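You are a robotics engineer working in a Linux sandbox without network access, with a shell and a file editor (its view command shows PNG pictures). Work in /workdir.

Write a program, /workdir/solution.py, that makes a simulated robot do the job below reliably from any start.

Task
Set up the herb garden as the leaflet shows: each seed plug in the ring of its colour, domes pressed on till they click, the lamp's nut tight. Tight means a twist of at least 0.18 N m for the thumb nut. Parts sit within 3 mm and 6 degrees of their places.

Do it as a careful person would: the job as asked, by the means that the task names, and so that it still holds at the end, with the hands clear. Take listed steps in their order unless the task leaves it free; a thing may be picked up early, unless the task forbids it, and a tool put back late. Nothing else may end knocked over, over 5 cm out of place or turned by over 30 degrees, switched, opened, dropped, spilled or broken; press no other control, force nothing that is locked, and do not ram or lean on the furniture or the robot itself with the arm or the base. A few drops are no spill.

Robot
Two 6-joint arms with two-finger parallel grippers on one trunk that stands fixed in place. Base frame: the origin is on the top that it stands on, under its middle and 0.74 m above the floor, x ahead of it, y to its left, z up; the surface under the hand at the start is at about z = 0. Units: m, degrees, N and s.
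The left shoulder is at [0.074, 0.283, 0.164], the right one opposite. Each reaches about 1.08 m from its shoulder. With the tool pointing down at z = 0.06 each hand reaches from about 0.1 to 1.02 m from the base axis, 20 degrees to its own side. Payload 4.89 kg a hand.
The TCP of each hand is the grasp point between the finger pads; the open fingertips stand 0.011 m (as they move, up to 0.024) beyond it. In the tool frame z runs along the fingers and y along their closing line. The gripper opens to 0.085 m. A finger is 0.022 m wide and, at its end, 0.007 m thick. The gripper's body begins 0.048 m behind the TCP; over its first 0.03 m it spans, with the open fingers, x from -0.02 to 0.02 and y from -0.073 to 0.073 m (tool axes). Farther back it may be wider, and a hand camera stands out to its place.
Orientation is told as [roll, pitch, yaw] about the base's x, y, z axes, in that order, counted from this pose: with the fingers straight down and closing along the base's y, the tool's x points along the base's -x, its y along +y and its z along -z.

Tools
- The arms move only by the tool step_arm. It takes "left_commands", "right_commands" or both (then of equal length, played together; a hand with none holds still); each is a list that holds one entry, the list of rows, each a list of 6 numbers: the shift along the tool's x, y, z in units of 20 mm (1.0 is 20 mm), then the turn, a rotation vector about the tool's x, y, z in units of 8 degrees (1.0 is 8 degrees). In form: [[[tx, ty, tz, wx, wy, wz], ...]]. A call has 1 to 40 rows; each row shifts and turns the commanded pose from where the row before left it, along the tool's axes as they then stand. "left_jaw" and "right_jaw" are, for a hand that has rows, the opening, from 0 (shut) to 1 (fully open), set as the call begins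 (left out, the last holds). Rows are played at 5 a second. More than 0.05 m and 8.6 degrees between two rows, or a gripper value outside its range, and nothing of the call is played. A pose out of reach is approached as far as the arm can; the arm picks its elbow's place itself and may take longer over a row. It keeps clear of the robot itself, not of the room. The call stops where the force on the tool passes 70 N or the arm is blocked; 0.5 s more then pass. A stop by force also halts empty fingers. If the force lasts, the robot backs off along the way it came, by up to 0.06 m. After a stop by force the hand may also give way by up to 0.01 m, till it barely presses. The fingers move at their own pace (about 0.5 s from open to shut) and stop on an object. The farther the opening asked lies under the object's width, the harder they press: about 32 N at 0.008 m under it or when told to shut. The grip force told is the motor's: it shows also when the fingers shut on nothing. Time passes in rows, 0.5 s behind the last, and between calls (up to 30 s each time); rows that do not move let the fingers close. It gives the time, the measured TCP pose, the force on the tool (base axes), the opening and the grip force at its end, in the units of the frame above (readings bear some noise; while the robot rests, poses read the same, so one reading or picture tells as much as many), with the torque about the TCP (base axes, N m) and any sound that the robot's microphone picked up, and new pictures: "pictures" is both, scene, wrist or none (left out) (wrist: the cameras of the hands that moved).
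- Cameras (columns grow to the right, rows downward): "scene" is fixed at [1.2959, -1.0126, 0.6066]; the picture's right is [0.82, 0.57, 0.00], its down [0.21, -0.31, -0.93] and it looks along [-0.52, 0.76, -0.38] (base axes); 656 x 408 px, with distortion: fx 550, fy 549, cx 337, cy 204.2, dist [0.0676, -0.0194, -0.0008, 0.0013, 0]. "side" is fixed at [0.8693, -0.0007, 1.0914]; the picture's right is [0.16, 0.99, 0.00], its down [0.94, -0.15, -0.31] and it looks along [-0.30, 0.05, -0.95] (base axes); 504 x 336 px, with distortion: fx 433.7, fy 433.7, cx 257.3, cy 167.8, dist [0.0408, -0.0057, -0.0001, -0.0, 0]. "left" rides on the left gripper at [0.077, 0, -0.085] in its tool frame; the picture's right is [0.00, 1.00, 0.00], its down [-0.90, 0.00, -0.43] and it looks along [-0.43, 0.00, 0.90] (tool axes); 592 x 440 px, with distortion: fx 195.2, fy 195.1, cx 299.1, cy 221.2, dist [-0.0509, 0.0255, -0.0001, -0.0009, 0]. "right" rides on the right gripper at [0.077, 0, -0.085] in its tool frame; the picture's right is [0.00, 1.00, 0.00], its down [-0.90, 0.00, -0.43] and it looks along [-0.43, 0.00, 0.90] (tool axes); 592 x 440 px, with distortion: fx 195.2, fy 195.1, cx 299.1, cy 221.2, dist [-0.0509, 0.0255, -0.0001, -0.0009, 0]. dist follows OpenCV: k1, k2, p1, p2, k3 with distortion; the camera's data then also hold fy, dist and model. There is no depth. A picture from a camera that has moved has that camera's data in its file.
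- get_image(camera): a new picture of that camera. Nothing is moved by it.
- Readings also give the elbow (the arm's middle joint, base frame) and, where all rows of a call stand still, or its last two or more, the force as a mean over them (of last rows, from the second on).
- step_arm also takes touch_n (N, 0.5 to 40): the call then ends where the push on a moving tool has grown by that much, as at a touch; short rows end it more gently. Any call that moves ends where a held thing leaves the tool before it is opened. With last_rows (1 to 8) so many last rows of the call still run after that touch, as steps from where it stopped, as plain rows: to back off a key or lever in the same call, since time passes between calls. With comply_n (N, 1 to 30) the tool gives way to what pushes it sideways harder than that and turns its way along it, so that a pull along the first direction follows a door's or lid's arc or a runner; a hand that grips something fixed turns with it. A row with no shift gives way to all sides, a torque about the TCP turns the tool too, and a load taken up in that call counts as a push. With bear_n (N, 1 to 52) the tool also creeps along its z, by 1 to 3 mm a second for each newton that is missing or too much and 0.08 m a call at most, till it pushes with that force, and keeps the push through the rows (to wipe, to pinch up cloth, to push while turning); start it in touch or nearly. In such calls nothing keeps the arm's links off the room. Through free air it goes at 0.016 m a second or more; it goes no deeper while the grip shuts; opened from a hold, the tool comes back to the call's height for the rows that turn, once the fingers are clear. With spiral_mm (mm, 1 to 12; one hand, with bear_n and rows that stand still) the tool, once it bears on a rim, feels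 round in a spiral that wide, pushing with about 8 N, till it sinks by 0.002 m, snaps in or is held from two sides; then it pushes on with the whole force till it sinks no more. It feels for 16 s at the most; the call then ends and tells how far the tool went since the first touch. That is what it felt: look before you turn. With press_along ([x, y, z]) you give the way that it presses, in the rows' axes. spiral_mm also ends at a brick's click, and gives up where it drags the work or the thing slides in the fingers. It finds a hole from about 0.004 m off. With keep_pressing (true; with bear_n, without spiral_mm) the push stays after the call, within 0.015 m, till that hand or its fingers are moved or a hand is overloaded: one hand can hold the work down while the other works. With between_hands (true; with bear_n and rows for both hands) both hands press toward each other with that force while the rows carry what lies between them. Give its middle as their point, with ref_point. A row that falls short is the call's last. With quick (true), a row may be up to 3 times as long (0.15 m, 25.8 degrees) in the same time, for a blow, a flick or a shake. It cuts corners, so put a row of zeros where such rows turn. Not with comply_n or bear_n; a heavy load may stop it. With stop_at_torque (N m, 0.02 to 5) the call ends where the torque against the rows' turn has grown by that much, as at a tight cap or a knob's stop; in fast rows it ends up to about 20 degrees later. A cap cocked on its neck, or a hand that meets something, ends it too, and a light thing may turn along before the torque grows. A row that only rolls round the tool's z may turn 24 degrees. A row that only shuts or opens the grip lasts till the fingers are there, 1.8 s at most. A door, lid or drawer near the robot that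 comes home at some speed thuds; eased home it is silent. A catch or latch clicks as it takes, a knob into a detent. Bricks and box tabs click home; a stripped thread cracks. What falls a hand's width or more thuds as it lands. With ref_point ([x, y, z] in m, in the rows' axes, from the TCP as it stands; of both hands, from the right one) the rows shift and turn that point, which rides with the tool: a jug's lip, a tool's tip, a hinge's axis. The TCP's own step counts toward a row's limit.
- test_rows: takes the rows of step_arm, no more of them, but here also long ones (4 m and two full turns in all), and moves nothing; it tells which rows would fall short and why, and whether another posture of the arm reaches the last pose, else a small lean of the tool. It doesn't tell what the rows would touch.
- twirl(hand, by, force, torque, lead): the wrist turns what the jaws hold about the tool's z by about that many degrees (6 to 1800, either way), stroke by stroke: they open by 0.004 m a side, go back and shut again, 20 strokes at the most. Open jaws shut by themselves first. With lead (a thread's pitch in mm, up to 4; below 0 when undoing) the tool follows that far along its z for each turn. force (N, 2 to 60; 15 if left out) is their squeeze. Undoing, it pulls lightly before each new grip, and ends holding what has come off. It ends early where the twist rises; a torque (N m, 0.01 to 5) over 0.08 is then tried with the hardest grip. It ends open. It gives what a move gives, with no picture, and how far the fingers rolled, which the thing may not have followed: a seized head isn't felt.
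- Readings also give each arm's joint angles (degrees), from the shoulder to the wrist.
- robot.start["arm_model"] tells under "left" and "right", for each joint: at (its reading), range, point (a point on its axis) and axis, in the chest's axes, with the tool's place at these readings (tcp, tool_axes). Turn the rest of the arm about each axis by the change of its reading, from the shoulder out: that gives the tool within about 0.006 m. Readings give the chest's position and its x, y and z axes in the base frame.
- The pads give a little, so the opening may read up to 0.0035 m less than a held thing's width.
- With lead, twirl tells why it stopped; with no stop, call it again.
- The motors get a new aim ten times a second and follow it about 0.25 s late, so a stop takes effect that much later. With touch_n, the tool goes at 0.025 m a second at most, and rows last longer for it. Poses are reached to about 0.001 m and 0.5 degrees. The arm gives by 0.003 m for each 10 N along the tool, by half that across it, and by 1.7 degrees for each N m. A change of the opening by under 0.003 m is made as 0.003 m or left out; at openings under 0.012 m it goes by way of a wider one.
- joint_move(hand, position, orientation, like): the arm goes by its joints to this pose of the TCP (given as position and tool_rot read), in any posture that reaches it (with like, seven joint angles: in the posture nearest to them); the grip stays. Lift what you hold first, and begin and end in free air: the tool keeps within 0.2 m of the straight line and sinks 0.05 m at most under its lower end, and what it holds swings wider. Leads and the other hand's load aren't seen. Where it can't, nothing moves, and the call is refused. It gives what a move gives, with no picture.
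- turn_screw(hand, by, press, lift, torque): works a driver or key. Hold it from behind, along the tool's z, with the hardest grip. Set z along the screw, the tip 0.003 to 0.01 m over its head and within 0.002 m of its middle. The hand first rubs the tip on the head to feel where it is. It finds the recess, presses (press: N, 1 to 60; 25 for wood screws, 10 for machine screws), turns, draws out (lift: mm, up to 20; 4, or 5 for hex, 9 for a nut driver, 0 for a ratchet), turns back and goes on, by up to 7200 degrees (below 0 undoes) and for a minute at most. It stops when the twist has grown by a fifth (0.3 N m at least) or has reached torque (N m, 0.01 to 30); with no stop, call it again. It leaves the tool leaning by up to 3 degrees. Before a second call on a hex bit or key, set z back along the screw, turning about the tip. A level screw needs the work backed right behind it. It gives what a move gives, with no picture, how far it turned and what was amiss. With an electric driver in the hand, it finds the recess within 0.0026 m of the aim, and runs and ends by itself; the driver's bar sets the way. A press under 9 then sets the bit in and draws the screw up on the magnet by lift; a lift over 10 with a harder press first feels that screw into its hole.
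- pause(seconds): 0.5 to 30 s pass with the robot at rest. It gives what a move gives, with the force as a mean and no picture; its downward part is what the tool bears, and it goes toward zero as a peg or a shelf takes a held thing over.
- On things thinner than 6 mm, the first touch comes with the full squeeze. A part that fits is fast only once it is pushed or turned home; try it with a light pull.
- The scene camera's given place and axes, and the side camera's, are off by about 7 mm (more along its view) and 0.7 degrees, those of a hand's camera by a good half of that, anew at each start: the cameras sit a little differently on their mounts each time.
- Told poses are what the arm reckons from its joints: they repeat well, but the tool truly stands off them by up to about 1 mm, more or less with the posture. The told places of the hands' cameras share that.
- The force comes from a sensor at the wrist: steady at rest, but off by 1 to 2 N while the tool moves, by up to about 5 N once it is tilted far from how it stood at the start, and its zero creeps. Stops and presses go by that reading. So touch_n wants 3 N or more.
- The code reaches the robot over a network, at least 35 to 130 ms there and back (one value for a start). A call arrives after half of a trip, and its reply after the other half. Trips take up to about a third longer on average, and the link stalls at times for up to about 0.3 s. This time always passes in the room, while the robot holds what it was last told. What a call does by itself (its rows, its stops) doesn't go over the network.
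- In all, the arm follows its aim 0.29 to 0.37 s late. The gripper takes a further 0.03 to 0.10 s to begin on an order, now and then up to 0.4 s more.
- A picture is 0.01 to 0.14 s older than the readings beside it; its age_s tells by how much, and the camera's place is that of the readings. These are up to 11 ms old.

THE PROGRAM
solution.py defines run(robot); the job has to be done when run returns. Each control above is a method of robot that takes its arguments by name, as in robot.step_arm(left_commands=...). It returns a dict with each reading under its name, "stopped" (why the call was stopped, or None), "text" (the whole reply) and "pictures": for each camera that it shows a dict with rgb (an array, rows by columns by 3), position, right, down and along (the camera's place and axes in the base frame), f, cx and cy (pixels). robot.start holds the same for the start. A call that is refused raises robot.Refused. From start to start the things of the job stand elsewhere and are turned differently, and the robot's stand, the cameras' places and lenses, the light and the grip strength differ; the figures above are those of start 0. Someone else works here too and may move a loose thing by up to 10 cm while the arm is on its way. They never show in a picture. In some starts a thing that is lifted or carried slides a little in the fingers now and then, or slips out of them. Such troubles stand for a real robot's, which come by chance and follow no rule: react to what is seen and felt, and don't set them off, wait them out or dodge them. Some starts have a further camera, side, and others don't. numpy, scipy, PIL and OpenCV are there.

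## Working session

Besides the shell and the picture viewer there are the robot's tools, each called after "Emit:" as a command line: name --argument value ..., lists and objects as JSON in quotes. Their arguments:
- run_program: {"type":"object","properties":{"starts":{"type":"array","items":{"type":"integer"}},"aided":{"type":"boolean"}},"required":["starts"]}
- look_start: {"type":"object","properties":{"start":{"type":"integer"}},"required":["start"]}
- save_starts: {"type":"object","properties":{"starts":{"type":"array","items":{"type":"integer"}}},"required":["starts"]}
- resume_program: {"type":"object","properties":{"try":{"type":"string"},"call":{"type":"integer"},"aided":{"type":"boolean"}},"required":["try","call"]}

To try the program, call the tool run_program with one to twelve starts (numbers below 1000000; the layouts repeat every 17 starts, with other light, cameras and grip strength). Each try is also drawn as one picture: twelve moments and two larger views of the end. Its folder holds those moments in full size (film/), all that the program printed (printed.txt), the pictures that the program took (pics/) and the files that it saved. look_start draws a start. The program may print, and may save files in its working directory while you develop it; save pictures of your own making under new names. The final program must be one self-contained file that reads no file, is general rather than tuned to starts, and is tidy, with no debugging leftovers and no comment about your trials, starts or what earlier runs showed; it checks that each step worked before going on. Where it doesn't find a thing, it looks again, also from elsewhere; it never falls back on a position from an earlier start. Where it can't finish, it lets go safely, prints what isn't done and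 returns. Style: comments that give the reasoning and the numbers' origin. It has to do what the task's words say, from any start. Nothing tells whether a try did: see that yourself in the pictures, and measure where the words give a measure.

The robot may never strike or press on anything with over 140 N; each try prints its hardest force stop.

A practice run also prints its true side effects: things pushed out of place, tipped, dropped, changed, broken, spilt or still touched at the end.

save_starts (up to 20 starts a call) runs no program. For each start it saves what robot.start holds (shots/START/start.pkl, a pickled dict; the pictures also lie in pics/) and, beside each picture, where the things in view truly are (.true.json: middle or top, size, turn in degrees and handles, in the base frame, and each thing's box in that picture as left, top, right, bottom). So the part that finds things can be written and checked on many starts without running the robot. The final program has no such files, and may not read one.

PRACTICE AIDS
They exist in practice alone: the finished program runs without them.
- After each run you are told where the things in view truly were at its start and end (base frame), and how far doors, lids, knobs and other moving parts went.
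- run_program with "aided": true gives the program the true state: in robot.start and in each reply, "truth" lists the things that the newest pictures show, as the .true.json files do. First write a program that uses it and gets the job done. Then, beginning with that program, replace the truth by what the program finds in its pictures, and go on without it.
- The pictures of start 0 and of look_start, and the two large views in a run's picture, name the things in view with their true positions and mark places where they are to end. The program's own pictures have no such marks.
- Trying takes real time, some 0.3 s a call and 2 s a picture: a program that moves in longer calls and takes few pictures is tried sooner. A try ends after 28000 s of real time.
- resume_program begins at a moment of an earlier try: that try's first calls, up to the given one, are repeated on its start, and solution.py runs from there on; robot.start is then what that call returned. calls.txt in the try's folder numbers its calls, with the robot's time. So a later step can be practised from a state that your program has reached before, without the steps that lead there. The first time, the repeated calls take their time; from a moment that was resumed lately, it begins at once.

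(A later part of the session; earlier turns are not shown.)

```bash
cd /workdir && sed -n 255,400p src/5_task.py
```

```text
        spots = [place[:2] + (0.04 + x, y) for x, y in ((0, -0.04), (0, 0.04), (-0.08, 0.1),
                                                        (-0.08, -0.1), (0.08, -0.1), (0.08, 0.1))]
        self.survey(spots, lambda: not self.missing())

    def find(self, kind):
        """The loose parts of this kind; the whole table is searched if none is known."""
        def known():
            return [thing for thing in self.loose if thing.kind is kind]

        near = self.right.tool[:2, 3] if self.last_seen is None else self.last_seen[:2]
        if not known():
            self.fallen.add(kind)
        self.survey(sorted(MORE_SPOTS, key=lambda spot: np.linalg.norm(spot - near)), known)
        if not known():
            raise Mishap(f"no {kind.name} was found")
        return known()

    def follow_garden(self, view):
        """Fit the tank, with all that is on it, to this view; False if it isn't there."""
        garden = list(self.built.values())
        trial = [replace(thing) for thing in garden]
        if fit(trial, [view], self.others(*garden), spread(3, 0, 0, 1)) < 0.4:
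            return False
        for thing, fitted in zip(garden, trial):
            thing.pose = fitted.pose
        return True

    def find_garden(self, arm):
        """Find the tank again from above, within 12 cm and 30 degrees; tell if it was moved."""
        garden = list(self.built.values())
        middle, others = garden[0].middle, self.others(*garden)
        turns = [frame(middle) @ turn(Z, spin) @ frame(-middle) for spin in range(-30, 31, 6)]
        for looker, yaw in itertools.product((arm, self.partner(arm)), (0, 80, -80)):
            view = self.look_from(looker, camera_over(pointing_down((*middle[:2], 0.3), yaw)))
            guesses = [[Thing(thing.kind, motion @ thing.pose) for thing in garden]
                       for motion in turns]
            matches = Plan(view, garden[0].top, []).match(guesses, 0.12)
            (_, shift), guess = max(zip(matches, guesses), key=lambda pair: pair[0][0])
            for thing in guess:
                thing.pose = shifted(thing.pose, shift)
            if fit(guess, [view], others, spread(15, 0, 0, 6), (10, 6, 4, 2, 2)) > 0.5:
                moved = abs(guess[0].points - garden[0].points).max() > 3 * MM
                for thing, fitted in zip(garden, guess):
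                    thing.pose = fitted.pose
                return moved
        raise Mishap("the tank is not to be seen")

    # ---- handling parts

    def seat(self, kind, support, offset, views=()):
        """The pose of a part in its seat; with views, the support is measured in them first."""
        # The deck has to match the tank's turn to half a degree, so that is kept as measured.
        measured = support if kind is DECK else Thing(kind.socket or support.kind, support.pose)
        if views:
            # A socket shows too little of itself to tell its turn by.
            doubt = spread(2, 0, 0, 0) if kind.socket else spread(2, 0, support.kind.wobble, 1)
            fit([measured], views, self.others(support), doubt,
                (6, 3, 2) if kind.socket else (3, 2, 2), about=support.pose)
        place = carry(measured.pose, MM * np.array(offset))
        return frame(place) @ turn(Z, heading(self.built["tank"].pose))

    def measure(self, part, views):
        """Fit a loose part to close views. If it stands on tray or table, its height is known."""
        others = self.others(part)
        sure = fit([part], views, others, spread(3, 3, 1.5, 2))
        if len(views) == 1 or part.tilt > 5:
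            return sure
        # A dome's outline is its widest ring, which stands 6 mm higher when it is upside down.
        if part.kind is DOME and abs(part.foot - TRAY - 6.5 * MM) < 3 * MM:
            part.pose = upright(part.pose, TRAY + part.top - part.foot) @ turn(X, 180)
            raise Mishap("the dome lies upside down")
        for floor in (TRAY, 0):
            if abs(part.foot - floor) < 2.5 * MM:
                level = Thing(part.kind, upright(part.pose, floor))
                if fit([level], views, others, spread(3, 0, 0, 2), (4, 2, 2)) > sure - 0.2:
                    part.pose = level.pose
                break
        return sure

    def pick(self, kind, seat):
        """Take up a part of this kind in a way in which it can be set into the seat."""
        self.look_around(self.find(kind)[0].middle)     # what is missing may stand beside it
        parts = self.find(kind)
        in_the_way = [part for part in parts if gap(part, Thing(kind, seat)) < 0]
        options = [(*self.room(arm, part).best_grasp(part, seat), part)
                   for part in in_the_way or parts for arm in (self.right, self.left)]
        ranked = sorted(options, key=lambda option: option[0])
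        _, grasp, part = next((option for option in ranked if self.can_get_to(*option[1:])),
                              (None, None, ranked[0][2]))
        if grasp is None or len(part.missed) >= 2:
            if self.make_room() or self.set_aside(part, seat) or grasp is None:
                raise Mishap(f"the {kind.name} could not be taken as it lay")
        # How a dropped post slopes and rolls is hard to see, and the socket forgives 2 degrees.
        if kind is POST and kind in self.taken_from and not self.on_bare_tray(part):
            if self.set_aside(part, seat):
                return self.pick(kind, seat)
        self.take(part, grasp)
        # The pads' give makes the opening read up to 3.5 mm too small.
        if not -4.5 * MM < grasp.arm.opening - grasp.width < 3.5 * MM:
            raise Mishap(f"the {kind.name} sits askew in the fingers")
        return grasp.arm

    def on_bare_tray(self, part):
        """Whether it lies where the deck lay: only there is the tray known to be bare and flat."""
        footprint = carry(relative(self.clearing, part.pose), part.kind.points)[:, :2]
        return (abs(footprint) < DECK.points.max(0)[:2] + 0.01).all()

    def can_get_to(self, grasp, part):
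        """Whether there is such a grasp, and a free way to it: the parked arm may stand over it."""
        if grasp is None:
            return False
        try:
            self.room(grasp.arm).route(part.pose @ grasp.hold, grasp.width + SPARE)
        except Mishap:
            return False
        return True

    def set_aside(self, part, seat):
        """Lay a part on the bare tray, turned so that it can be taken well; tell if it was done."""
        kind, rooms = part.kind, [self.room(arm, part) for arm in (self.right, self.left)]
        for along in (0.03, -0.06, 0.09, 0) if "deck" in self.built else ():
            place = carry(self.clearing, along * X)[:2]
            ways = [way for way in ways_to_lie(kind, kind.rests[:2], place, TRAY)
                    if self.on_bare_tray(way)
                    and all(gap(way, thing) > 0.015 for thing in self.others(part))]
            costs = [min(room.best_grasp(way, seat)[0] for room in rooms) for way in ways]
            for (cost, way), room in itertools.product(
                    sorted(zip(costs, ways), key=lambda pair: pair[0]), rooms):
                grasp = room.best_grasp(part, way.pose, any_holds)[1] if np.isfinite(cost) else None
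                if self.can_get_to(grasp, part):
                    self.take(part, grasp)
                    _, spin = room.best_seat(kind, grasp.hold, way.pose, grasp.width + SPARE,
                                             grasp.arm.tool)
                    self.put_down(grasp.arm, way.pose @ turn(Z, spin))
                    return True
        return False

    def put_down(self, arm, pose):
        tool = pose @ np.linalg.inv(arm.grasp)
        self.travel(arm, self.room(arm).near(tool, arm.opening))
        arm.follow(line(arm.aim, shifted(tool, 0.015 * Z)))
        arm.lower(0.025)
        arm.let_go(arm.opening + SPARE)

    def take(self, part, grasp):
        """Measure the part from close by and shut the fingers on it."""
```

```bash
cd /workdir && cat src/1_shapes.py
```

```text
"""Set up the herb garden as its leaflet shows.

The leaflet's order is: deck on the tank, baskets in the rings, plugs in the
baskets, domes on the baskets, post in its socket, lamp on the post, thumb nut.

Every part is a small model made of convex pieces. The hand cameras find a part
by its colour and measure it by fitting the model's outline to the edges in the
picture. The fits of the kit leave about half a millimetre, much less than the
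cameras are off on their mounts, so each camera is first calibrated on the tank.

Lengths are in metres and angles in degrees, but for the kit's own measures,
which are in millimetres. A pose is a 4 x 4 matrix in the robot's base frame.
"""

import collections
import functools
import itertools
from dataclasses import dataclass, replace

import cv2
import numpy as np
from scipy.spatial import ConvexHull
from scipy.spatial.distance import cdist
from scipy.spatial.transform import Rotation

MM = 0.001
X, Y, Z = np.eye(3)


# ---------------------------------------------------------------- geometry

def unit(vectors):
    return vectors / (np.linalg.norm(vectors, axis=-1, keepdims=True) + 1e-12)


def frame(place=(0, 0, 0), axes=np.eye(3)):
    pose = np.eye(4)
    pose[:3, :3], pose[:3, 3] = axes, place
    return pose


def turn(axis, degrees):
    return frame(axes=cv2.Rodrigues(axis * np.radians(degrees))[0])


def shifted(pose, shift):
    return frame(shift) @ pose


def carry(pose, points):
    """Points given in a frame, as they lie in the frame that the pose is told in."""
    return points @ pose[:3, :3].T + pose[:3, 3]


def relative(base, pose):
    return np.linalg.solve(base, pose)


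def turn_of(pose):
    """The pose's turn as a rotation vector in degrees."""
    return Rotation.from_matrix(pose[:3, :3]).as_rotvec(degrees=True)


def twist(amounts, pivot, axes=np.eye(3)):
    """The motion by three shifts along the axes and three turns (rad) about them at the pivot."""
    spin = cv2.Rodrigues(axes @ amounts[3:])[0]
    return frame(pivot + axes @ amounts[:3] - spin @ pivot, spin)


def angle(a, b):
    return np.degrees(np.arccos(np.clip(unit(a) @ unit(b), -1, 1)))


def heading(pose):
    return np.degrees(np.arctan2(pose[1, 0], pose[0, 0]))


def upright(pose, height):
    return frame((*pose[:2, 3], height)) @ turn(Z, heading(pose))


# ------------------------------------------------------------------ models

def lathe(*profile, x=0.0, y=0.0):
    """Corners of a round body, from (radius, height) pairs in millimetres."""
    around = np.linspace(0, 2 * np.pi, 32, endpoint=False)
    # A polygon of 32 sides lies 0.3 % inside its circle on average.
    ring = 1.003 * np.c_[np.cos(around), np.sin(around), 0 * around]
    return MM * np.vstack([r * ring + (x, y, z) for r, z in profile])


def block(xs, ys, zs, corner=0.0):
    """Corners of a box given in millimetres, its upright edges rounded by `corner`."""
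    rim = [(x - np.sign(np.cos(a)) * corner + corner * np.cos(a),
            y - np.sign(np.sin(a)) * corner + corner * np.sin(a))
           for a in np.radians(np.arange(9, 360, 18))
           for x, y in [(xs[int(np.cos(a) > 0)], ys[int(np.sin(a) > 0)])]]
    return MM * np.unique([(x, y, z) for x, y in rim for z in zs], axis=0)


class Solid:
    """A convex body. Its outline shows where `colour` ends (None: any edge may be it)."""

    facing = None
    side = 1

    def __init__(self, points, colour=None, drawn=True):
        self.points, self.colour, self.drawn = points, colour, drawn
        self.planes = np.unique(ConvexHull(points).equations.round(6), axis=0)
        self.middle = (points.min(0) + points.max(0)) / 2
        self.radius = np.linalg.norm(points - self.middle, axis=1).max()


class Face:
    """A flat convex patch on a part. With side -1 it is a hole in `colour`."""

    drawn = True

    def __init__(self, points, colour=None, facing=Z, side=1):
        self.points, self.colour, self.facing, self.side = points, colour, facing, side


def white_box(xs, ys, zs, ways=(Z,)):
    """White plastic shows its colour only on the face that is up, so each face stands alone."""
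    points = block(xs, ys, zs)
    faces = [Face(points[np.isclose(points @ way, (points @ way).max())], "white", way)
             for way in ways]
    return [Solid(points, "white", drawn=False), *faces]


@dataclass(eq=False)
class Kind:
    """What a part looks like, how it can lie and how it is handled (millimetres, degrees)."""

    name: str
    colour: str
    pieces: list
    rests: tuple = ((X, 0),)        # the turns from upright in which it can lie
    spins: tuple = (0,)             # turns about its z that leave it the same
    grip: tuple = (0, 0, 0)         # the middle of the band that the pads take
    closings: tuple = ()            # (way, width) in which the pads may close on it
    reach: float = 0.0              # how far the fingertips go beyond the grip
    leans: tuple = (0,)             # of the tool on it when it stands; above 0 the camera is up
    entry: float = 0.0              # height over its seat at which it can first touch
    play: float = 0.0               # it is home if it stops no higher than this over its seat
    wobble: float = 0.3             # how far it can lean in its seat
    squeeze: float = 85.0           # the jaws are told to close so far under its width
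    socket: "Kind" = None           # the tight hole that it goes into, if it has one
    slides: bool = False            # whether it goes the last of its way by its own weight

    def __post_init__(self):
        self.solids = [piece for piece in self.pieces if isinstance(piece, Solid)]
        self.centres = np.array([solid.middle for solid in self.solids])
        self.radii = np.array([solid.radius for solid in self.solids])
        self.points = np.vstack([solid.points for solid in self.solids])
        self.middle = (self.points.min(0) + self.points.max(0)) / 2
        self.radius = np.linalg.norm(self.points - self.middle, axis=1).max()
        self.round = self.spins is ANY_SPIN


ANY_SPIN = tuple(range(0, 360, 15))
# To stand up what lies on its side, the tool shares the quarter turn between picking and setting.
ASLANT = (-30, -42, -54)
RING_PITCH, RING_Y = 80, 6
RINGS = {"green": -RING_PITCH, "purple": 0, "orange": RING_PITCH}
SOCKET_Y = 66.3


def all_round(width):
    return tuple((turn(Z, spin)[:3, 0], width) for spin in ANY_SPIN)


# All measures are the kit's own. A part's origin is at its foot; x runs along
# the row of rings, and y points to the back, where the post's socket is.
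SOCKET = Kind("socket", "shade", [
    Solid(block((-15, 15), (55, 77.5), (0, 74)), "tank", drawn=False),
    Face(block((-11.4, 11.4), (SOCKET_Y - 7.4, SOCKET_Y + 7.4), (73.7,)), "shade"),
])

# Its foot is lost in its own shadow, so only the rims are drawn.
TANK = Kind("tank", "tank", [
    Solid(block((-130, 130), (-55, 55), (0, 75), 15.5), "tank", drawn=False),
    Face(block((-130, 130), (-55, 55), (75,), 15.5), "tank"),
    Face(block((-125.9, 125.9), (-50.9, 50.9), (75,), 11.4)),
    Face(block((-15, 15), (55, 77.5), (74,)), "tank"),
    *SOCKET.pieces,
], wobble=0)

# The pads can take the deck only by its middle ring: the plate is wider than the jaws open.
DECK = Kind("deck", "white", [
    Solid(block((-125, 125), (-50, 50), (0, 7), 8), drawn=False),
    Solid(block((-130, 130), (-55, 55), (7, 11), 12), "white", drawn=False),
    Face(block((-130, 130), (-55, 55), (11,), 12), "white"),
    *[piece for colour, x in RINGS.items() for piece in (
        Solid(lathe((27, 11), (27, 21), x=x, y=RING_Y), colour),
        Face(lathe((21.5, 21), x=x, y=RING_Y), colour, side=-1))],
], grip=(0, RING_Y, 17), closings=all_round(54), reach=5.2, leans=(0, 12, 22), entry=7, play=2.5)

# The fingertips reach 5 mm below the flange, so it is let go over its seat.
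# Its cone guides it the rest of the way.
BASKET = Kind("basket", "dark", [
    Solid(lathe((15, 0), (20.5, 45)), "dark"),
    Solid(lathe((25.8, 45), (25.8, 54)), "dark"),
    Solid(lathe((21, 54), (21, 60)), "dark"),
], rests=((X, 0), (X, 77), (X, 180)), spins=ANY_SPIN, grip=(0, 0, 49.5), closings=all_round(52),
    reach=9.5, leans=(0, 15, 28, 40), entry=45, play=16, slides=True)

# Plants are spoilt by a hard grip: 5 mm under the width gives 18 N instead of 32.
PLUGS = {colour: Kind(f"{colour} plug", colour, [
    Solid(lathe((11.5, 0), (13, 11))),
    Solid(lathe((13.5, 11), (17.6, 46), (17.6, 70)), colour),
    Face(lathe((9, 70)), colour, side=-1),
], rests=((X, 0), (X, 83), (X, 180)), spins=ANY_SPIN, grip=(0, 0, 63), closings=all_round(35.2),
    reach=7, leans=(0, 15, 28), entry=55, play=13, squeeze=5, slides=True) for colour in RINGS}

DOME = Kind("dome", "clear", [
    Solid(lathe((23.2, 0), (23.8, 30), (21.5, 33.2), (8, 35.7)), "clear"),
], rests=((X, 0), (X, 90), (X, 125), (X, 180)), spins=ANY_SPIN, grip=(0, 0, 20),
    closings=all_round(48), reach=8.5, leans=(0, 15, 28, 40), entry=20, play=6.5)

# It lies flat and has to stand. Taken aslant, its upper end passes beside the palm.
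# After a fall, either end may lie on the garden, which tilts it by about 25 degrees.
POST = Kind("post", "white", [
    *white_box((-10.8, 10.8), (-6.9, 6.9), (0, 205), (X, Y, Z, -X, -Y, -Z)),
    Solid(lathe((2.7, 205), (2.7, 227)), "metal"),
], rests=tuple((axis, tilt) for tilt in (90, 65, 115) for axis in (X, Y)), spins=(0, 180),
    grip=(0, 0, 141), closings=((X, 22), (-X, 22), (Y, 14), (-Y, 14)), reach=13, leans=ASLANT,
    entry=50, play=4, wobble=1, socket=SOCKET)

# Its origin is under the hole for the post's stud. It droops till the nut is tight.
LAMP = Kind("lamp", "white", [
    *white_box((-109.5, 109.5), (-77.2, -42.2), (12, 26.8)),
    *white_box((-15.5, 15.5), (-42.2, 15.2), (16, 23.8)),
    Solid(block((-15.5, 15.5), (-11.4, 11.4), (0, 16)), drawn=False),
    Face(lathe((3.4, 23.8)), "white", side=-1),
], grip=(0, -28.2, 20), closings=((X, 30.8), (-X, 30.8)), reach=11, leans=(0, 15),
    entry=38, play=3, wobble=4)

# Started on the stud it stands 6 mm over its seat, which is six turns of the thread.
NUT = Kind("nut", "dark", [
    Solid(lathe((8, 0), (8, 4)), drawn=False),
    Solid(lathe((14.6, 4), (14.6, 16)), "dark"),
], rests=((X, 0), (X, 90)), spins=ANY_SPIN, grip=(0, 0, 10), closings=all_round(29),
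    reach=6, entry=14, play=9)

# An A3 sheet leaning back by 30 degrees, on a plate with two gussets. Its origin is
# under its lower edge. The points lie close, since the arms' room is measured to them.
SHEET = MM * np.array([(x, 148.5 * up, 7 + 257 * up) for x in np.linspace(-210, 210, 22)
                       for up in np.linspace(0, 1, 12)])
STAND = MM * np.array([(x, 183 - 63 * up, 213 * up) for x in (-127, 127)
                       for up in np.linspace(0, 1, 12)])
LEAFLET = Kind("leaflet", "paper", [
    Solid(np.vstack([SHEET, STAND, block((-210, 210), (0, 193), (0,))]), "paper", drawn=False),
    Face(SHEET[[0, 11, -12, -1]], "paper", unit(np.array([0, -257, 148.5]))),
])

# The leaflet's steps. For each part: its name and kind, what takes it, and its seat on that.
STEPS = [
    [("deck", DECK, "tank", (0, 0, 68))],
    [(f"{colour} basket", BASKET, "deck", (x, RING_Y, -24)) for colour, x in RINGS.items()],
    [(f"{colour} plug", PLUGS[colour], f"{colour} basket", (0, 0, 4)) for colour in RINGS],
    [(f"{colour} dome", DOME, f"{colour} basket", (0, 0, 54)) for colour in RINGS],
    [("post", POST, "tank", (0, SOCKET_Y, 25))],
    [("lamp", LAMP, "post", (0, 0, 189))],
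    # The drooping lamp pulls its hole forward of the stud by their play.
    [("thumb nut", NUT, "lamp", (0, 0.7, 24))],
]

# How many there are of each kind. Large things come first, so that once found
# they can be left out of the search for small ones of like colour.
KIT = {DECK: 1, LAMP: 1, POST: 1, BASKET: 3, **dict.fromkeys(PLUGS.values(), 1), NUT: 1, DOME: 3}


@dataclass(eq=False)
class Thing:
    kind: Kind
    pose: np.ndarray
    sure: float = 1.0   # how well the pictures bore it out when it was found
    missed: tuple = ()  # the holds in which the fingers have failed to get it where it lies

    @property
    def middle(self):
        return carry(self.pose, self.kind.middle)

    @property
    def points(self):
        return carry(self.pose, self.kind.points)

    @property
    def foot(self):
        return self.points[:, 2].min()

    @property
    def top(self):
        return self.points[:, 2].max()

    @property
    def tilt(self):
        return angle(self.pose[:3, 2], Z)

    def solids(self):
        return [(solid, self.pose) for solid in self.kind.solids]


def gap(first, second, far=0.03):
    """How far apart two things are at least, up to `far`; below 0 they may overlap.

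    Two convex bodies are as far apart as their shadows on any line: tried are
    their faces' normals and the lines across the axes of both.
    """
    there = relative(first.pose, second.pose)
    ours, theirs = first.kind.solids, second.kind.solids
    apart = cdist(first.kind.centres, carry(there, second.kind.centres))
    close = np.argwhere(apart - first.kind.radii[:, None] - second.kind.radii < far)
    for i, j in close:
        across = np.cross(np.eye(3)[:, None], there[:3, :3].T).reshape(-1, 3)
        across = unit(across[np.linalg.norm(across, axis=1) > 0.01])
        lines = np.vstack([ours[i].planes[:, :3], -theirs[j].planes[:, :3] @ there[:3, :3].T,
                           across, -across]).T
        far = min(far, ((carry(there, theirs[j].points) @ lines).min(0)
                        - (ours[i].points @ lines).max(0)).max())
    return far


def fingertip(opening):
    """How far the tips stand beyond the TCP: they swing on 57.5 mm links, from 11 mm when open."""
    return np.sqrt(0.0575 ** 2 - (opening / 2 - 0.0055) ** 2) - 0.033


def hand(tool, opening):
    return Thing(gripper(round(opening / MM)), tool)


@functools.cache
def gripper(millimetres):
    """The hand at this opening, in the tool's frame: palm, body, camera, pads and knuckles."""
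    half, tip = millimetres / 2, fingertip(millimetres * MM) / MM
    pieces = [Solid(block((-22, 22), (-38, 38), (-100, -54))),
              Solid(lathe((40, -100), (40, -200))),
              Solid(block((-56, -25), (-22, 22), (-120, -84))),
              Solid(block((64, 106), (-16, 16), (-120, -80)))]
    pad = [(11, half, tip), (11, half + 7, tip), (11, half, tip - 38), (11, half + 11, tip - 38)]
    knuckle = [(19.5, half + 2, tip - 44), (19.5, half + 14, tip - 38), (19.5, half + 31, tip - 52),
               (19.5, 62, -94), (19.5, 5, -88)]
    for outline, side in itertools.product((pad, knuckle), (1, -1)):
        pieces.append(Solid(MM * np.array([(s * x, side * y, z) for x, y, z in outline
                                           for s in (1, -1)])))
    return Kind("hand", None, pieces)
```

```bash
cd /workdir && cat src/2_vision.py
```

```text
# ------------------------------------------------------------------ vision

def ramp(values, start, end):
    return np.clip((values - start) / (end - start), 0, 1)


def colour_maps(rgb):
    """How much each pixel looks like each of the kit's colours, from 0 to 1.

    The table's wood fills much of every picture, so it serves as the white
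    balance and the light meter. After that white plastic is neutral, and hue is
    told by u = log(green / red) and v = log(blue / green): wood (-0.16, -0.27),
    tank (0.25, -0.2), green (0.4, -0.75), purple (-0.3, 0.45), dome on wood (0.03, -0.13).
    """
    pixels = cv2.GaussianBlur(rgb.astype(np.float32), (0, 0), 0.7) + 4
    # Red is the first to run out of range in glare. On wood and orange alike u is 0.6 v.
    r, g, b = cv2.split(pixels)
    pixels[..., 0] += ramp(r, 240, 255) * (g * (g / b) ** 0.6 - r).clip(0)
    r, g, b = pixels[::3, ::3].reshape(-1, 3).T
    wood = (abs(np.log(g / r) + 0.17) < 0.12) & (abs(np.log(b / g) + 0.28) < 0.11) & (g > 70)
    usual = np.array([1.17, 1.0, 0.76])
    level = np.median(np.c_[r, g, b][wood], axis=0) if wood.mean() > 0.02 else 170 * usual
    r, g, b = cv2.split(pixels * (usual / level).astype(np.float32))
    u, v = np.log(g / r), np.log(b / g)
    green = ramp(u - v, 0.5, 0.85) * ramp(u, 0.0, 0.15)
    tank = ramp(u, 0.04, 0.15) * (1 - ramp(u - v, 0.7, 1.0))
    top, low = np.maximum(np.maximum(r, g), b), np.minimum(np.minimum(r, g), b)
    plain = ramp(u - v, 0.35, 0.2) * ramp(v - u, 0.3, 0.15) * ramp(g, 0.5, 0.8)
    return {
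        "green": green,
        "tank": tank,
        "purple": ramp(v - u, 0.1, 0.45),
        # Wood grows redder in the shade; orange is redder still at any brightness.
        "orange": ramp(0.44 * g - u - v, 0.98, 1.2) * ramp(u, -0.15, -0.25) * ramp(g, 0.25, 0.35),
        "white": ramp(v, -0.17, -0.06) * plain,
        "paper": ramp(v, -0.24, -0.16) * ramp(u, -0.14, -0.08) * plain,
        # Shadow on wood keeps the wood's hue; black plastic is neutral.
        "dark": ramp(top + 1.5 * (top - low), 0.95, 0.7) * (1 - tank * ramp(g, 0.15, 0.3))
        * np.maximum(ramp(v, -0.32, -0.2), ramp(g, 0.22, 0.15)),
        "shade": ramp(g, 0.55, 0.15),
        "metal": ramp(v, -0.26, -0.15) * ramp(u, 0.15, 0.05),
        "clear": ramp(u, -0.12, -0.02) * ramp(u, 0.25, 0.15) * ramp(g, 0.4, 0.7),
    }


def sample(image, pixels):
    pixels = pixels.astype(np.float32)
    return cv2.remap(image, pixels[..., 0], pixels[..., 1], cv2.INTER_LINEAR)


class Camera:
    """How a hand camera sits on its tool: as told at the start, and as calibrated."""

    def __init__(self, picture, tool):
        axes = Rotation.from_matrix(np.c_[picture["right"], picture["down"], picture["along"]])
        self.told = self.mount = relative(tool, frame(picture["position"], axes.as_matrix()))


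class View:
    """One picture of a hand camera, with the hand and its load as they stood in it."""

    def __init__(self, picture, camera, tool, opening, load=None):
        self.picture, self.camera, self.f = picture, camera, picture["f"]
        self.hand, self.load = hand(tool, opening), load and replace(load)
        self.size = np.array(picture["rgb"].shape[1::-1])
        self.lab = cv2.cvtColor(picture["rgb"].astype(np.float32) / 255, cv2.COLOR_RGB2Lab)
        self.maps = colour_maps(picture["rgb"])

    @property
    def pose(self):
        return self.hand.pose @ self.camera.mount

    @property
    def eye(self):
        return self.pose[:3, 3]

    def project(self, points):
        """Pixels of these points by OpenCV's lens model; far off for points out of sight."""
        picture, local = self.picture, (points - self.eye) @ self.pose[:3, :3]
        x, y = (local[..., i] / np.maximum(local[..., 2], 1e-4) for i in (0, 1))
        k1, k2, p1, p2, k3 = picture.get("dist", np.zeros(5))
        r2 = np.minimum(x * x + y * y, 4.5)     # the model holds only as far as the corners
        radial = 1 + r2 * (k1 + r2 * (k2 + r2 * k3))
        tilt = 2 * (p1 * y + p2 * x).clip(-0.05, 0.05)
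        column = self.f * (x * (radial + tilt) + p2 * r2) + picture["cx"]
        row = picture.get("fy", self.f) * (y * (radial + tilt) + p1 * r2) + picture["cy"]
        return np.stack([column, row], axis=-1).clip(-1e4, 1e4)

    def shows(self, points, border=5):
        pixels = self.project(points)
        return ((pixels > border) & (pixels < self.size - border)).all(-1)

    def first_hit(self, points, solids, margin=0.0):
        """Along the rays through these points: the distance to the nearest solid and its colour."""
        eye = self.eye
        rays = unit(points - eye)
        nearest, colours = np.full(len(rays), np.inf), np.full(len(rays), None)
        for solid, pose in solids:
            middle = carry(pose, solid.middle) - eye
            near = np.flatnonzero(middle @ middle - (rays @ middle).clip(0) ** 2
                                  < (solid.radius + 2 * margin) ** 2)
            normals = solid.planes[:, :3] @ pose[:3, :3].T
            outside = normals @ (eye - pose[:3, 3]) + solid.planes[:, 3] - margin
            if not len(near) or outside.max() < 0:      # the camera's own housing hides nothing
                continue
            slope = rays[near] @ normals.T
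            cross = -outside / np.where(abs(slope) < 1e-9, 1e-9, slope)
            enter = np.where(slope < -1e-9, cross, 0).max(1)
            leave = np.where(slope < -1e-9, np.inf, cross).min(1)
            hit = (enter < leave) & (enter < nearest[near])
            nearest[near[hit]], colours[near[hit]] = enter[hit], solid.colour
        return nearest, colours


def silhouette(points, eye, step):
    """Points `step` radians apart round a convex body's outline, and the way out at each."""
    along = unit(points.mean(0) - eye)
    across = unit(np.cross(along, np.eye(3)[np.argmin(abs(along))]))
    depth = (points - eye) @ along
    if depth.min() < 0.005:
        return np.empty((0, 3)), np.empty((0, 3))
    flat = (points - eye) @ np.c_[across, np.cross(along, across)] / depth[:, None]
    order = cv2.convexHull(flat.astype(np.float32) * 1000, returnPoints=False).ravel()
    corners = points[np.r_[order, order[0]]]
    way = np.r_[0, np.cumsum(np.linalg.norm(np.diff(unit(corners - eye), axis=0), axis=1))]
    count = max(12, int(way[-1] / step))
    at = np.interp((np.arange(count) + 0.5) * way[-1] / count, way, np.arange(len(way)))
    side = np.minimum(at.astype(int), len(order) - 1)
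    edges = corners[side + 1] - corners[side]
    outline = corners[side] + (at - side)[:, None] * edges
    out = unit(np.cross(edges, outline - eye))
    return outline, out * np.sign(((outline - points.mean(0)) * out).sum(1))[:, None]


def contours(things, view, step):
    """For each piece that shows: it, its outline, the way out of its colour, and that colour."""
    eye = view.eye
    for thing in things:
        for piece in thing.kind.pieces:
            if not piece.drawn:
                continue
            points, colour = carry(thing.pose, piece.points), piece.colour
            if piece.facing is not None:
                facing = thing.pose[:3, :3] @ piece.facing
                if facing @ unit(eye - points.mean(0)) < 0.12:
                    continue
                if colour == "white" and facing[2] < 0.6:   # a side takes the table's tint
                    colour = None
            outline, out = silhouette(points, eye, step)
            if len(outline):
                yield (piece, thing.pose), outline, out * piece.side, colour


def clear_contours(things, view, others, reach=2):
    """The parts of the outlines that nothing hides and that stand against another colour.

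    A held part comes close to its seat, so its edges are kept beyond the search's reach (pixels).
    """
    solids = [s for thing in (*things, *others) if thing.kind is not DOME for s in thing.solids()]
    held = view.load.solids() if view.load and view.load.kind not in (DOME, things[0].kind) else []
    for (piece, pose), points, out, colour in contours(things, view, 2.5 / view.f):
        distance = np.linalg.norm(points - view.eye, axis=1)
        aside = out * (2 * distance / view.f)[:, None]
        rest = [(s, at) for s, at in solids if not (s is piece and at is pose)]
        inner, _ = view.first_hit(points - aside, rest)
        outer, behind = view.first_hit(points + aside, rest)
        fingers, _ = view.first_hit(points, view.hand.solids(), margin=1.5 * MM)
        load, _ = view.first_hit(points, held, margin=reach * distance.mean() / view.f)
        # Rays two pixels aside meet the part's own faces a little nearer than the edge is.
        keep = np.minimum(inner, outer) > 0.975 * distance
        keep &= (np.minimum(fingers, load) > distance) & view.shows(points)
        if colour is not None and piece.side > 0:
            keep &= behind != colour
        if keep.any():
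            yield points[keep], out[keep], colour


def find_edges(view, points, out, colour, reach):
    """How many pixels farther out the edge lies at each point, and how much it is to be believed.

    1 is an edge where the colour ends, 0.5 a clear one whose colour is lost to glare or shade.
    """
    size = (np.linalg.norm(points - view.eye, axis=1) / view.f)[:, None]
    start = view.project(points)
    across = view.project(points + size * out) - start
    along = view.project(points + size * np.cross(out, unit(points - view.eye))) - start
    steps = np.arange(-reach - 2, reach + 2.01, 1 / 3)
    lines = start[:, None] + steps[:, None] * across[:, None]
    profile = sum(sample(view.lab, lines + k * along[:, None]) for k in (-1, 0, 1)) / 3
    # Colour steps are taken over 4/3 pixel, the colour on either side 2 pixels off.
    change = np.linalg.norm(profile[:, 8:-4] - profile[:, 4:-8], axis=2)
    steps = steps[6:-6]
    fitting = np.ones_like(change)
    if colour is not None:
        like = sample(view.maps[colour], lines)
        fitting = (like[:, :-12] - 0.75 * like[:, 12:]).clip(0.01)
    peaks = np.zeros(change.shape, bool)
    peaks[:, 1:-1] = (change[:, 1:-1] >= change[:, :-2]) & (change[:, 1:-1] > change[:, 2:])
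    worth = peaks * np.sqrt(change) * fitting * np.exp(-0.5 * (steps / reach) ** 2)
    best = np.arange(len(points)), worth.argmax(1)
    beside = abs(steps - steps[best[1], None]) < 1.4
    weight = (change - 0.6 * change[best][:, None]).clip(0) * beside
    # Grain makes steps of up to about 3 units of Lab.
    belief = np.where(fitting[best] > 0.15, change[best] > 3, 0.5 * (change[best] > 6))
    return (weight * steps).sum(1) / (weight.sum(1) + 1e-9), belief * peaks[best]


def motion_rows(points, pull, pivot, axes):
    """Pixels that each edge point moves for each of the six amounts of twist()."""
    return np.c_[pull @ axes, np.cross(points - pivot, pull) @ axes]


def observe(things, view, others, reach):
    """Edge points, their pixels per metre outward, their offsets, and the belief in each."""
    rows = [(np.empty((0, 3)), np.empty((0, 3)), np.empty(0), np.empty(0))]
    for points, out, colour in clear_contours(things, view, others, reach):
        pull = out * (view.f / np.linalg.norm(points - view.eye, axis=1))[:, None]
        rows.append((points, pull, *find_edges(view, points, out, colour, reach)))
    return [np.concatenate(column) for column in zip(*rows)]


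def agreement(things, view, others):
    """The share of the outline that the picture bears out to a pixel; 0 if little of it shows.

    Pieces, and the sides of a piece, count by the root of their length, since it
    is the small ones (stud, socket, a bar's ends) that tell what and where a thing
    is. An edge of no known colour says less than one with a colour.
    """
    borne_out = total = 0
    for points, out, colour in clear_contours(things, view, others):
        offsets, belief = find_edges(view, points, out, colour, 2)
        weight = np.sqrt(len(points)) * (1 if colour else 0.3)
        alike = (out @ out.T > 0.9).sum(1)
        hits = belief * ramp(abs(offsets), 1.5, 0.9)
        borne_out += weight * np.average(hits, weights=alike ** -0.5)
        total += weight
    return borne_out / max(total, 4)


def spread(shift, lift, tilt, spin):
    """How far a pose may be off: sideways and up in millimetres, tilt and spin in degrees."""
    return np.r_[MM * np.array([shift, shift, lift]), np.radians([tilt, tilt, spin])] + 1e-7


def fit(things, views, others, doubt, reaches=(6, 4, 2, 2), about=None, camera=None):
    """Move the things as one body till their outlines lie on the edges in all the views.

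    `doubt` is how far off their pose may be, along and about the axes of the
    frame `about` (the base's axes at their middle if left out). With `camera`,
    its mount is solved as well. Returns the agreement in the view where it is worst.
    """
    about = frame(things[0].middle) if about is None else about
    pivot, axes = about[:3, 3], about[:3, :3]
    # Mounts are off by some 5 mm and 0.5 degrees. Blur and bevels make a thing
    # look up to a pixel fatter or thinner, which must not be taken for nearer or farther.
    mount = spread(0, 0, 0, 0) if camera is None else spread(6, 6, 0.6, 0.6)
    doubt = np.r_[doubt, mount, np.full(len(views), 0.6)]
    total = np.zeros(len(doubt))
    for reach in reaches:
        rows, offsets = [], []
        for view, fatter in zip(views, np.eye(len(views))):
            points, pull, offset, belief = observe(things, view, others, reach)
            found = belief == 1
            rows.append(np.c_[motion_rows(points, pull, pivot, axes),
                              -motion_rows(points, pull, view.eye, view.pose[:3, :3]),
                              np.tile(fatter, (len(points), 1))][found] * doubt)
            offsets.append(offset[found])
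        rows, offsets, step = np.vstack(rows), np.concatenate(offsets), np.zeros(len(doubt))
        # Neighbouring points err alike, so each counts as good to a pixel only.
        for scale in (reach, reach / 2, reach / 4, reach / 5):
            weighted = rows.T / (1 + ((offsets - rows @ step) / scale) ** 2)
            step = np.linalg.solve(weighted @ rows + np.eye(len(doubt)), weighted @ offsets - total)
        total[:12] += step[:12]
        motion = twist((step * doubt)[:6], pivot, axes)
        pivot = carry(motion, pivot)
        for thing in things:
            thing.pose = motion @ thing.pose
        if camera is not None:
            camera.mount = camera.mount @ twist((step * doubt)[6:12], np.zeros(3))
    return min(agreement(things, view, others) for view in views)


def fit_propped(thing, views, others):
    """Fit a long part that has fallen, and may lie at any height and slope on other things."""
    return fit([thing], views, others, spread(15, 15, 10, 3), (8, 6, 4, 2, 2),
               about=frame(thing.middle, thing.pose[:3, :3]))


def in_plain_sight(thing, view, others):
    """Whether the view shows enough of the thing, from steeply enough, to judge it by."""
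    points = thing.points
    solids = [s for other in (view.hand, *others) if other.kind is not DOME for s in other.solids()]
    free = view.first_hit(points, solids)[0] > np.linalg.norm(points - view.eye, axis=1) - 3 * MM
    inside = view.shows(points)
    return inside.mean() > 0.8 and (inside & free).mean() > 0.55 and angle(
        view.eye - thing.middle, Z) < 52


class Plan:
    """A picture laid flat on a level plane, where a thing that slides keeps its looks."""

    CELL = 2.5 * MM
    HALF = 0.55

    def __init__(self, view, height, others):
        self.view, self.height, self.others, self.maps = view, height, others, {}
        self.corner = view.eye[:2] - self.HALF
        steps = np.arange(0, 2 * self.HALF, self.CELL)
        x, y = np.meshgrid(self.corner[0] + steps, self.corner[1] + steps)
        self.points = np.dstack([x, y, np.full_like(x, height)])
        self.pixels = view.project(self.points)

    def map(self, colour):
        """That colour's map, less the hand and the known things that have the same colour."""
        if colour not in self.maps:
            alike = ("white", "paper", "clear") if colour in ("white", "clear") else (colour,)
            solids = self.view.hand.solids() + [s for thing in self.others for s in thing.solids()
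                                                if s[0].colour in alike]
            coarse = self.points[1::3, 1::3]
            depth, _ = self.view.first_hit(coarse.reshape(-1, 3), solids, margin=4 * MM)
            free = np.isinf(depth).reshape(coarse.shape[:2]).astype(np.float32)
            self.maps[colour] = (sample(self.view.maps[colour], self.pixels)
                                 * cv2.resize(free, self.points.shape[:2]))
        return self.maps[colour]

    def cells(self, points):
        """The cells in which these points show, and how much the plane magnifies them."""
        eye = self.view.eye
        scale = (eye[2] - self.height) / np.maximum(eye[2] - points[:, 2:], 0.02)
        return (eye[:2] + (points[:, :2] - eye[:2]) * scale - self.corner) / self.CELL, scale

    def blobs(self, kind, count):
        """Places where there is a patch of this kind's colour and about its size."""
        patch, size = self.map(kind.colour), kind.radius / self.CELL
        shrunk = cv2.resize(patch, None, fx=0.5, fy=0.5, interpolation=cv2.INTER_AREA)
        # The surround counts so much that the edge of a wide area, such as the floor, scores 0.
        standing_out = (cv2.GaussianBlur(shrunk, (0, 0), size / 10)
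                        - 1.7 * cv2.GaussianBlur(shrunk, (0, 0), size / 2))
        places = self.points[::2, ::2]
        standing_out *= within_reach(places)
        for _ in range(count):
            row, column = np.unravel_index(standing_out.argmax(), standing_out.shape)
            if standing_out[row, column] < 0.06:
                return
            yield places[row, column, :2]
            cv2.circle(standing_out, (int(column), int(row)), int(size / 2) + 1, 0, -1)

    def rays_to_rings(self, colour):
        """Rays to the middles of the patches that may be the deck's ring, which is 54 mm wide."""
        patches = cv2.connectedComponentsWithStats((self.map(colour) > 0.4).astype(np.uint8))[2]
        middles = [self.corner + self.CELL * (patch[:2] + (patch[2:4] - 1) / 2)
                   for patch in patches if 0.03 < self.CELL * patch[2:4].max() < 0.09]
        return [unit(np.r_[middle, self.height] - self.view.eye) for middle in middles]

    def match(self, guesses, radius):
        """Slide each guess (a list of things) by up to `radius` till its colours stand out most.

        Returns (contrast, shift) for each.
        """
        band = np.clip(guesses[0][0].kind.radius / 14, 3.5 * MM, 9 * MM)
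        steps = np.arange(-radius, radius + 1e-6, max(0.8 * band, radius / 14))
        shifts = np.array([(x, y) for x in steps for y in steps if np.hypot(x, y) < 1.1 * radius])
        blur, soft, results = 0.6 * band / self.CELL, {}, []
        for things in guesses:
            total, count = np.zeros(len(shifts)), 8
            step = 1.5 * band / np.linalg.norm(things[0].middle - self.view.eye)
            for _, points, out, colour in contours(things, self.view, step):
                if colour is None:
                    continue
                if colour not in soft:
                    soft[colour] = cv2.GaussianBlur(self.map(colour), (0, 0), blur)
                for sign in (1, -1):
                    cells, scale = self.cells(points - sign * band * out)
                    total += sign * sample(soft[colour],
                                           cells + shifts[:, None] * scale / self.CELL).sum(1)
                count += len(points)
            results.append((total.max() / count, np.r_[shifts[total.argmax()], 0]))
        return results


def within_reach(places):
    """The part of the table before the robot that the hands can work on from above."""
    return (places[..., 0] > 0.1) & (places[..., 0] < 0.85) & (abs(places[..., 1]) < 0.7)


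def ways_to_lie(kind, rests, place, floor):
    """The kind at this place in these rests, in steps of turn that move its ends by 2 cm."""
    step = np.clip(np.degrees(0.02 / kind.radius), 8, 30)
    for axis, tilt in rests:
        spins = [0] if kind.round and tilt % 180 == 0 else np.arange(0, 360, step)
        for spin in spins:
            thing = Thing(kind, turn(Z, spin) @ turn(axis, tilt))
            thing.pose[:3, 3] = *(place - thing.middle[:2]), floor - thing.foot
            yield thing


def search_fallen_deck(view, others):
    """Poses of a deck that lies anyhow, rings up, the surest first.

    Three rays to rings that are evenly spaced on a line fix that line. Only
    the roll about it has to be tried out.
    """
    plan, found = Plan(view, 0.05, others), []
    for first, middle, last in itertools.product(*map(plan.rays_to_rings, RINGS)):
        near, far = np.linalg.lstsq(np.c_[first, last], 2 * middle, rcond=None)[0]
        row = far * last - near * first
        place = view.eye + middle * 2 * RING_PITCH * MM / np.linalg.norm(row)
        if angle(near * first + far * last, middle) < 2 and -0.02 < place[2] < 0.13:
            level = unit(np.cross(Z, row))
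            line_of_rings = frame(place, np.c_[unit(row), level, np.cross(unit(row), level)])
            for roll in range(-60, 61, 15):
                deck = Thing(DECK, line_of_rings @ turn(X, roll) @ frame(-MM * np.array(DECK.grip)))
                found.append((fit_propped(deck, [view], others), deck))
    return [deck for sure, deck in sorted(found, key=lambda pair: -pair[0])[:3] if sure > 0.6]


def search(kind, view, others, floor, fallen=False):
    """Poses in which this kind fits the view when it lies at about that height, the surest first.

    A thing that has fallen may lie in any of its rests, and may turn up in
    several, as from afar it looks much the same either way up.
    """
    if fallen and kind is DECK and (decks := search_fallen_deck(view, others)):
        return decks
    rests = kind.rests if fallen else kind.rests[:1]
    plan = Plan(view, next(ways_to_lie(kind, rests, np.zeros(2), floor)).middle[2], others)
    found = []
    for place in plan.blobs(kind, 4 if kind.radius > 0.1 else 8):
        guesses = list(ways_to_lie(kind, rests, place, floor))
        matches = plan.match([[thing] for thing in guesses], max(0.7 * kind.radius, 0.02))
        ranked = sorted(zip(matches, guesses), key=lambda pair: -pair[0][0])
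        tried = []
        for (contrast, shift), thing in ranked:
            if contrast < max(0.2, 0.65 * ranked[0][0][0]) or len(tried) == 5:
                break
            # The next step of turn leads to the same fit; other ways round deserve their own.
            axes = (2,) if kind.round else (0, 2)
            if any(all(angle(thing.pose[:3, i], pose[:3, i]) < 50 for i in axes) for pose in tried):
                continue
            tried.append(thing.pose)
            thing.pose = shifted(thing.pose, shift)
            sure = fit([thing], [view], others, spread(20, 4, 1, 15), reaches=(8, 6, 4, 2, 2))
            if fallen and kind is POST:
                sure = fit_propped(thing, [view], others)
            if sure > 0.6 and within_reach(thing.middle) and view.shows(thing.points).mean() > 0.6:
                found.append((sure + 0.3 * contrast, thing))
    return [thing for _, thing in sorted(found, key=lambda pair: -pair[0])]
```

```bash
cd /workdir/dev && cat ed.py && cat q25.py && cat dry.py | head -120 && ls ../runs | tail -30
```

```text
def sub(p,old,new):
    s=open(p).read(); assert s.count(old)==1,(p,old[:60],s.count(old)); open(p,'w').write(s.replace(old,new))
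def between(p,a,b,new):
    s=open(p).read(); assert s.count(a)==1,(a,s.count(a)); i=s.index(a); j=s.index(b,i) if b else len(s); open(p,'w').write(s[:i]+new+s[j:])
SH,V,A,P,T=['/workdir/src/%s.py'%n for n in('1_shapes','2_vision','3_arm','4_plan','5_task')]
from fs import *
r=Run(sys.argv[1]); n=int(sys.argv[2]); side=sys.argv[3]
st,log=pickle.load(open(r.R.dir+'/record.pkl','rb'))
robot=types.SimpleNamespace(start=pickle.load(open('../shots/%s/start.pkl'%sys.argv[1].split('start')[1],'rb')))
arm=Arm(robot,side); arm.read(log[n-1][2]); print(log[n-1][2]['stopped'])
J=np.array(log[n-1][2][side+'_joint angles'])[JOINTS]; print(J, arm.solve(arm.tool))
tool,piv,ax=arm.forward(J); print(piv.round(3)); print(ax.round(2)); print(tool.round(3))
c,rad=arm.skeleton(J); print('lowest',(c[:,2]-rad).min())
f=[f for f in r.fits if f['n']<=n and f['who']=='measure'][-1]
for t in r.things(f['others']):
    d=cdist(c,t.points)-rad[:,None]; i=np.unravel_index(d.argmin(),d.shape)
    print(t.kind.name,t.middle.round(3),'links',d.min().round(3),c[i[0]].round(3),'hand',round(gap(hand(arm.tool,arm.opening),t,.1),3))
"""kinematic dry run with ideal vision: dry.py seeds"""
from p1 import *
import traceback,collections
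def dry(seed,verbose=False):
    s=seed%17; rng=np.random.default_rng(seed)
    robot=types.SimpleNamespace(start=pickle.load(open(f'../shots/{s}/start.pkl','rb')),Refused=KeyError)
    W=world(s); leaf=W[-1]; tank=[t for t in W if t.kind is TANK][0]; parts=[t for t in W[:-1] if t is not tank]
    moved=None
    if seed>=17:
        for _ in range(200):
            t=tank if rng.random()<.5 else parts[rng.integers(len(parts))]
            a=rng.uniform(0,6.28); d=rng.uniform(.03,.1)*np.array([np.cos(a),np.sin(a),0]); n=Thing(t.kind,shifted(t.pose,d))
            if all(gap(n,o,.05)>(.04 if t is tank else .012) for o in W if o is not t): t.pose=n.pose; moved=(t.kind.name,d.round(2)[:2].tolist()); break
    notes=[]; g=Gardener(robot); rows=[0]; true_leaf=[leaf]
    def play(self,poses,opening=None,**o):
        if opening is not None: self.asked=opening; self.opening=max(opening,getattr(self,'w',0))
        for a,b in itertools.pairwise([self.aim,*poses]):
            st=relative(a,b)
            if np.linalg.norm(st[:3,3])>.05 or np.linalg.norm(turn_of(st))>8.6: notes.append('long row')
        for p in poses[::2]:
            if self.solve(p) is None: notes.append('unreachable'); break
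        rows[0]+=len(poses); self.tool=self.aim=poses[-1]; self.stopped=None
        if self.load: self.load.pose=self.tool@self.grasp
    import itertools
    S.Arm.play=play; S.Arm.look=lambda self: types.SimpleNamespace(load=self.load,tool=self.tool)
    def sink(self,lowest,force):
        self.play([shifted(self.aim,Z*(lowest+(.005 if self.load else .01)-self.aim[2,3])*k/10) for k in range(1,11)]); return True
    S.Arm.sink=sink
    def press(self,f): self.clicked=True
    S.Arm.press=press
    lg=S.Arm.__dict__.get('_lg') or S.Arm.let_go; S.Arm._lg=lg
    def let_go(self,o): self.w=0; lg(self,o)
    S.Arm.let_go=let_go
    S.fit=lambda *a,**k:1.; S.agreement=lambda things,*a: -np.abs(things[0].points-tank.points).max()
    def search(kind,view,*a):
        return [replace(t) for t in [true_leaf[0],tank] if t.kind is kind]
    S.search=search
    g.forget_moved=lambda v:[]; g.measure_load=lambda *a:None; g.follow_garden=lambda v:True; g.twirl=lambda *a:True
    seen=collections.Counter()
    def take_stock(views):
        for t in parts:
            if np.linalg.norm(t.middle[:2]-views[-1].tool[:2,3]-(-.03,0))<.25:
                seen[t]+=1
                if seen[t]==2: g.loose.append(t)
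    g.take_stock=take_stock
    def measure(part,views):
        for a in (g.left,g.right): a.w=0
        g._part=part; return 1
    g.measure=measure
    wait=S.Arm.__dict__.get('_w') or S.Arm.wait; S.Arm._w=wait
    def wait2(self,rows=2,**o):
        f=sys._getframe(1)
        if f.f_code.co_name=='take': self.w=f.f_locals['grasp'].width
        if f.f_code.co_name=='carry_leaflet': self.w=.003
        if f.f_code.co_name=='touch_top': self.w=0
        wait(self,rows,**o)
    S.Arm.wait=wait2
    cl=g.carry_leaflet
    def carry_leaflet(goal): cl(goal); true_leaf[0]=Thing(LEAFLET,goal)
    g.carry_leaflet=carry_leaflet
    S.print=lambda m: notes.append(m) if not m.startswith('Done') else None
    G=S.Gardener; S.Gardener=lambda r:g; t0=time.time()
    try: S.run(robot)
    except Exception: notes.append(traceback.format_exc())
    S.Gardener=G
    print(seed,moved,'rows',rows[0],'%.0fs'%(time.time()-t0),'LEAF' if g.leaflet_home is not None else '',dict(collections.Counter(notes)),flush=True)
if __name__=='__main__':
    for seed in eval(sys.argv[1]): dry(seed)
025_start1027
025_start1028
025_start1029
025_start1030
025_start1031
025_start1032
026_start1016
026_start1024
026_start1028
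026_start1033
026_start1034
026_start1035
026_start1036
026_start1037
026_start1038
026_start1039
026_start1040
026_start1041
027_start1033
027_start1034
027_start1042
027_start1043
027_start1044
027_start1045
027_start1046
027_start1047
027_start1048
027_start1049
027_start1050
027_start1051
```

```bash
cd /workdir && ls runs/027_start1048 && cat runs/027_start1048/printed.txt | tail -30 && cat dev/lg.py && grep -n -i "lean\|leaflet" -r runs/027_start1048/*.txt | head
```

```text
calls.txt
film
film.png
fits.pkl
pics
printed.txt
record.pkl
solution.py
[55] test drop of the deck -0.8 0 [ 0.503 -0.09   0.11 ]
[58] The deck has to be tried again: the deck is not in the fingers.
[256] test drop of the post 0.07 0 [0.542 0.232 0.09 ]
[259] The post has to be tried again: the post is not in the fingers.
[266]    # 266 ['the right upper arm leant on something, up to 13 N']
[268]    # 268 ['the right upper arm leant on something, up to 8 N']
[362] The herb garden is set up.
[362] calls 362 cpu 107 wall 1293
[362] steps ended at [81, 100, 117, 134, 152, 168, 185, 207, 227, 246, 299, 321, 348]
"""print the raw log of a run: lg.py RUN from to"""
import sys,pickle,numpy as np
def brief(n,nm,args,r):
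    if 'refused' in r: return '#%d %s REFUSED %s'%(n,nm,r['refused'])
    if nm=='get_image': return '#%d img %s'%(n,args['camera'])
    h='left' if 'left_commands' in args or args.get('hand')=='left' else 'right'
    return '#%d t%.0f %s%s r%d %s p%s %s F%s w%.1f g%.0f %s %s'%(n,r['t'],'' if nm=='step_arm' else nm+' ',h[0],len(args.get(h+'_commands',[[]])[0]),' '.join('%s=%s'%(k.replace(h+'_',''),round(v,3) if isinstance(v,float) else v) for k,v in args.items() if 'commands' not in k and k not in('press_along','hand')),np.round(np.array(r[h+'_position'])*1000,1).tolist(),r[h+'_tool_rot'],r[h+'_ft_force'],r[h+'_width']*1000,r[h+'_finger_force'],(r['stopped'] or '')[:60],[l for l in r['text'].split('\n') if l.startswith(('heard','fingers rolled')) or 'leant' in l] or '')
if __name__=='__main__':
    st,log=pickle.load(open('/workdir/runs/%s/record.pkl'%sys.argv[1],'rb'))
    for i in range(int(sys.argv[2]),min(int(sys.argv[3]),len(log))+1): print(brief(i,*log[i-1][:3]).replace(', ',','))
runs/027_start1048/printed.txt:5:[266]    # 266 ['the right upper arm leant on something, up to 13 N']
runs/027_start1048/printed.txt:6:[268]    # 268 ['the right upper arm leant on something, up to 8 N']
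```

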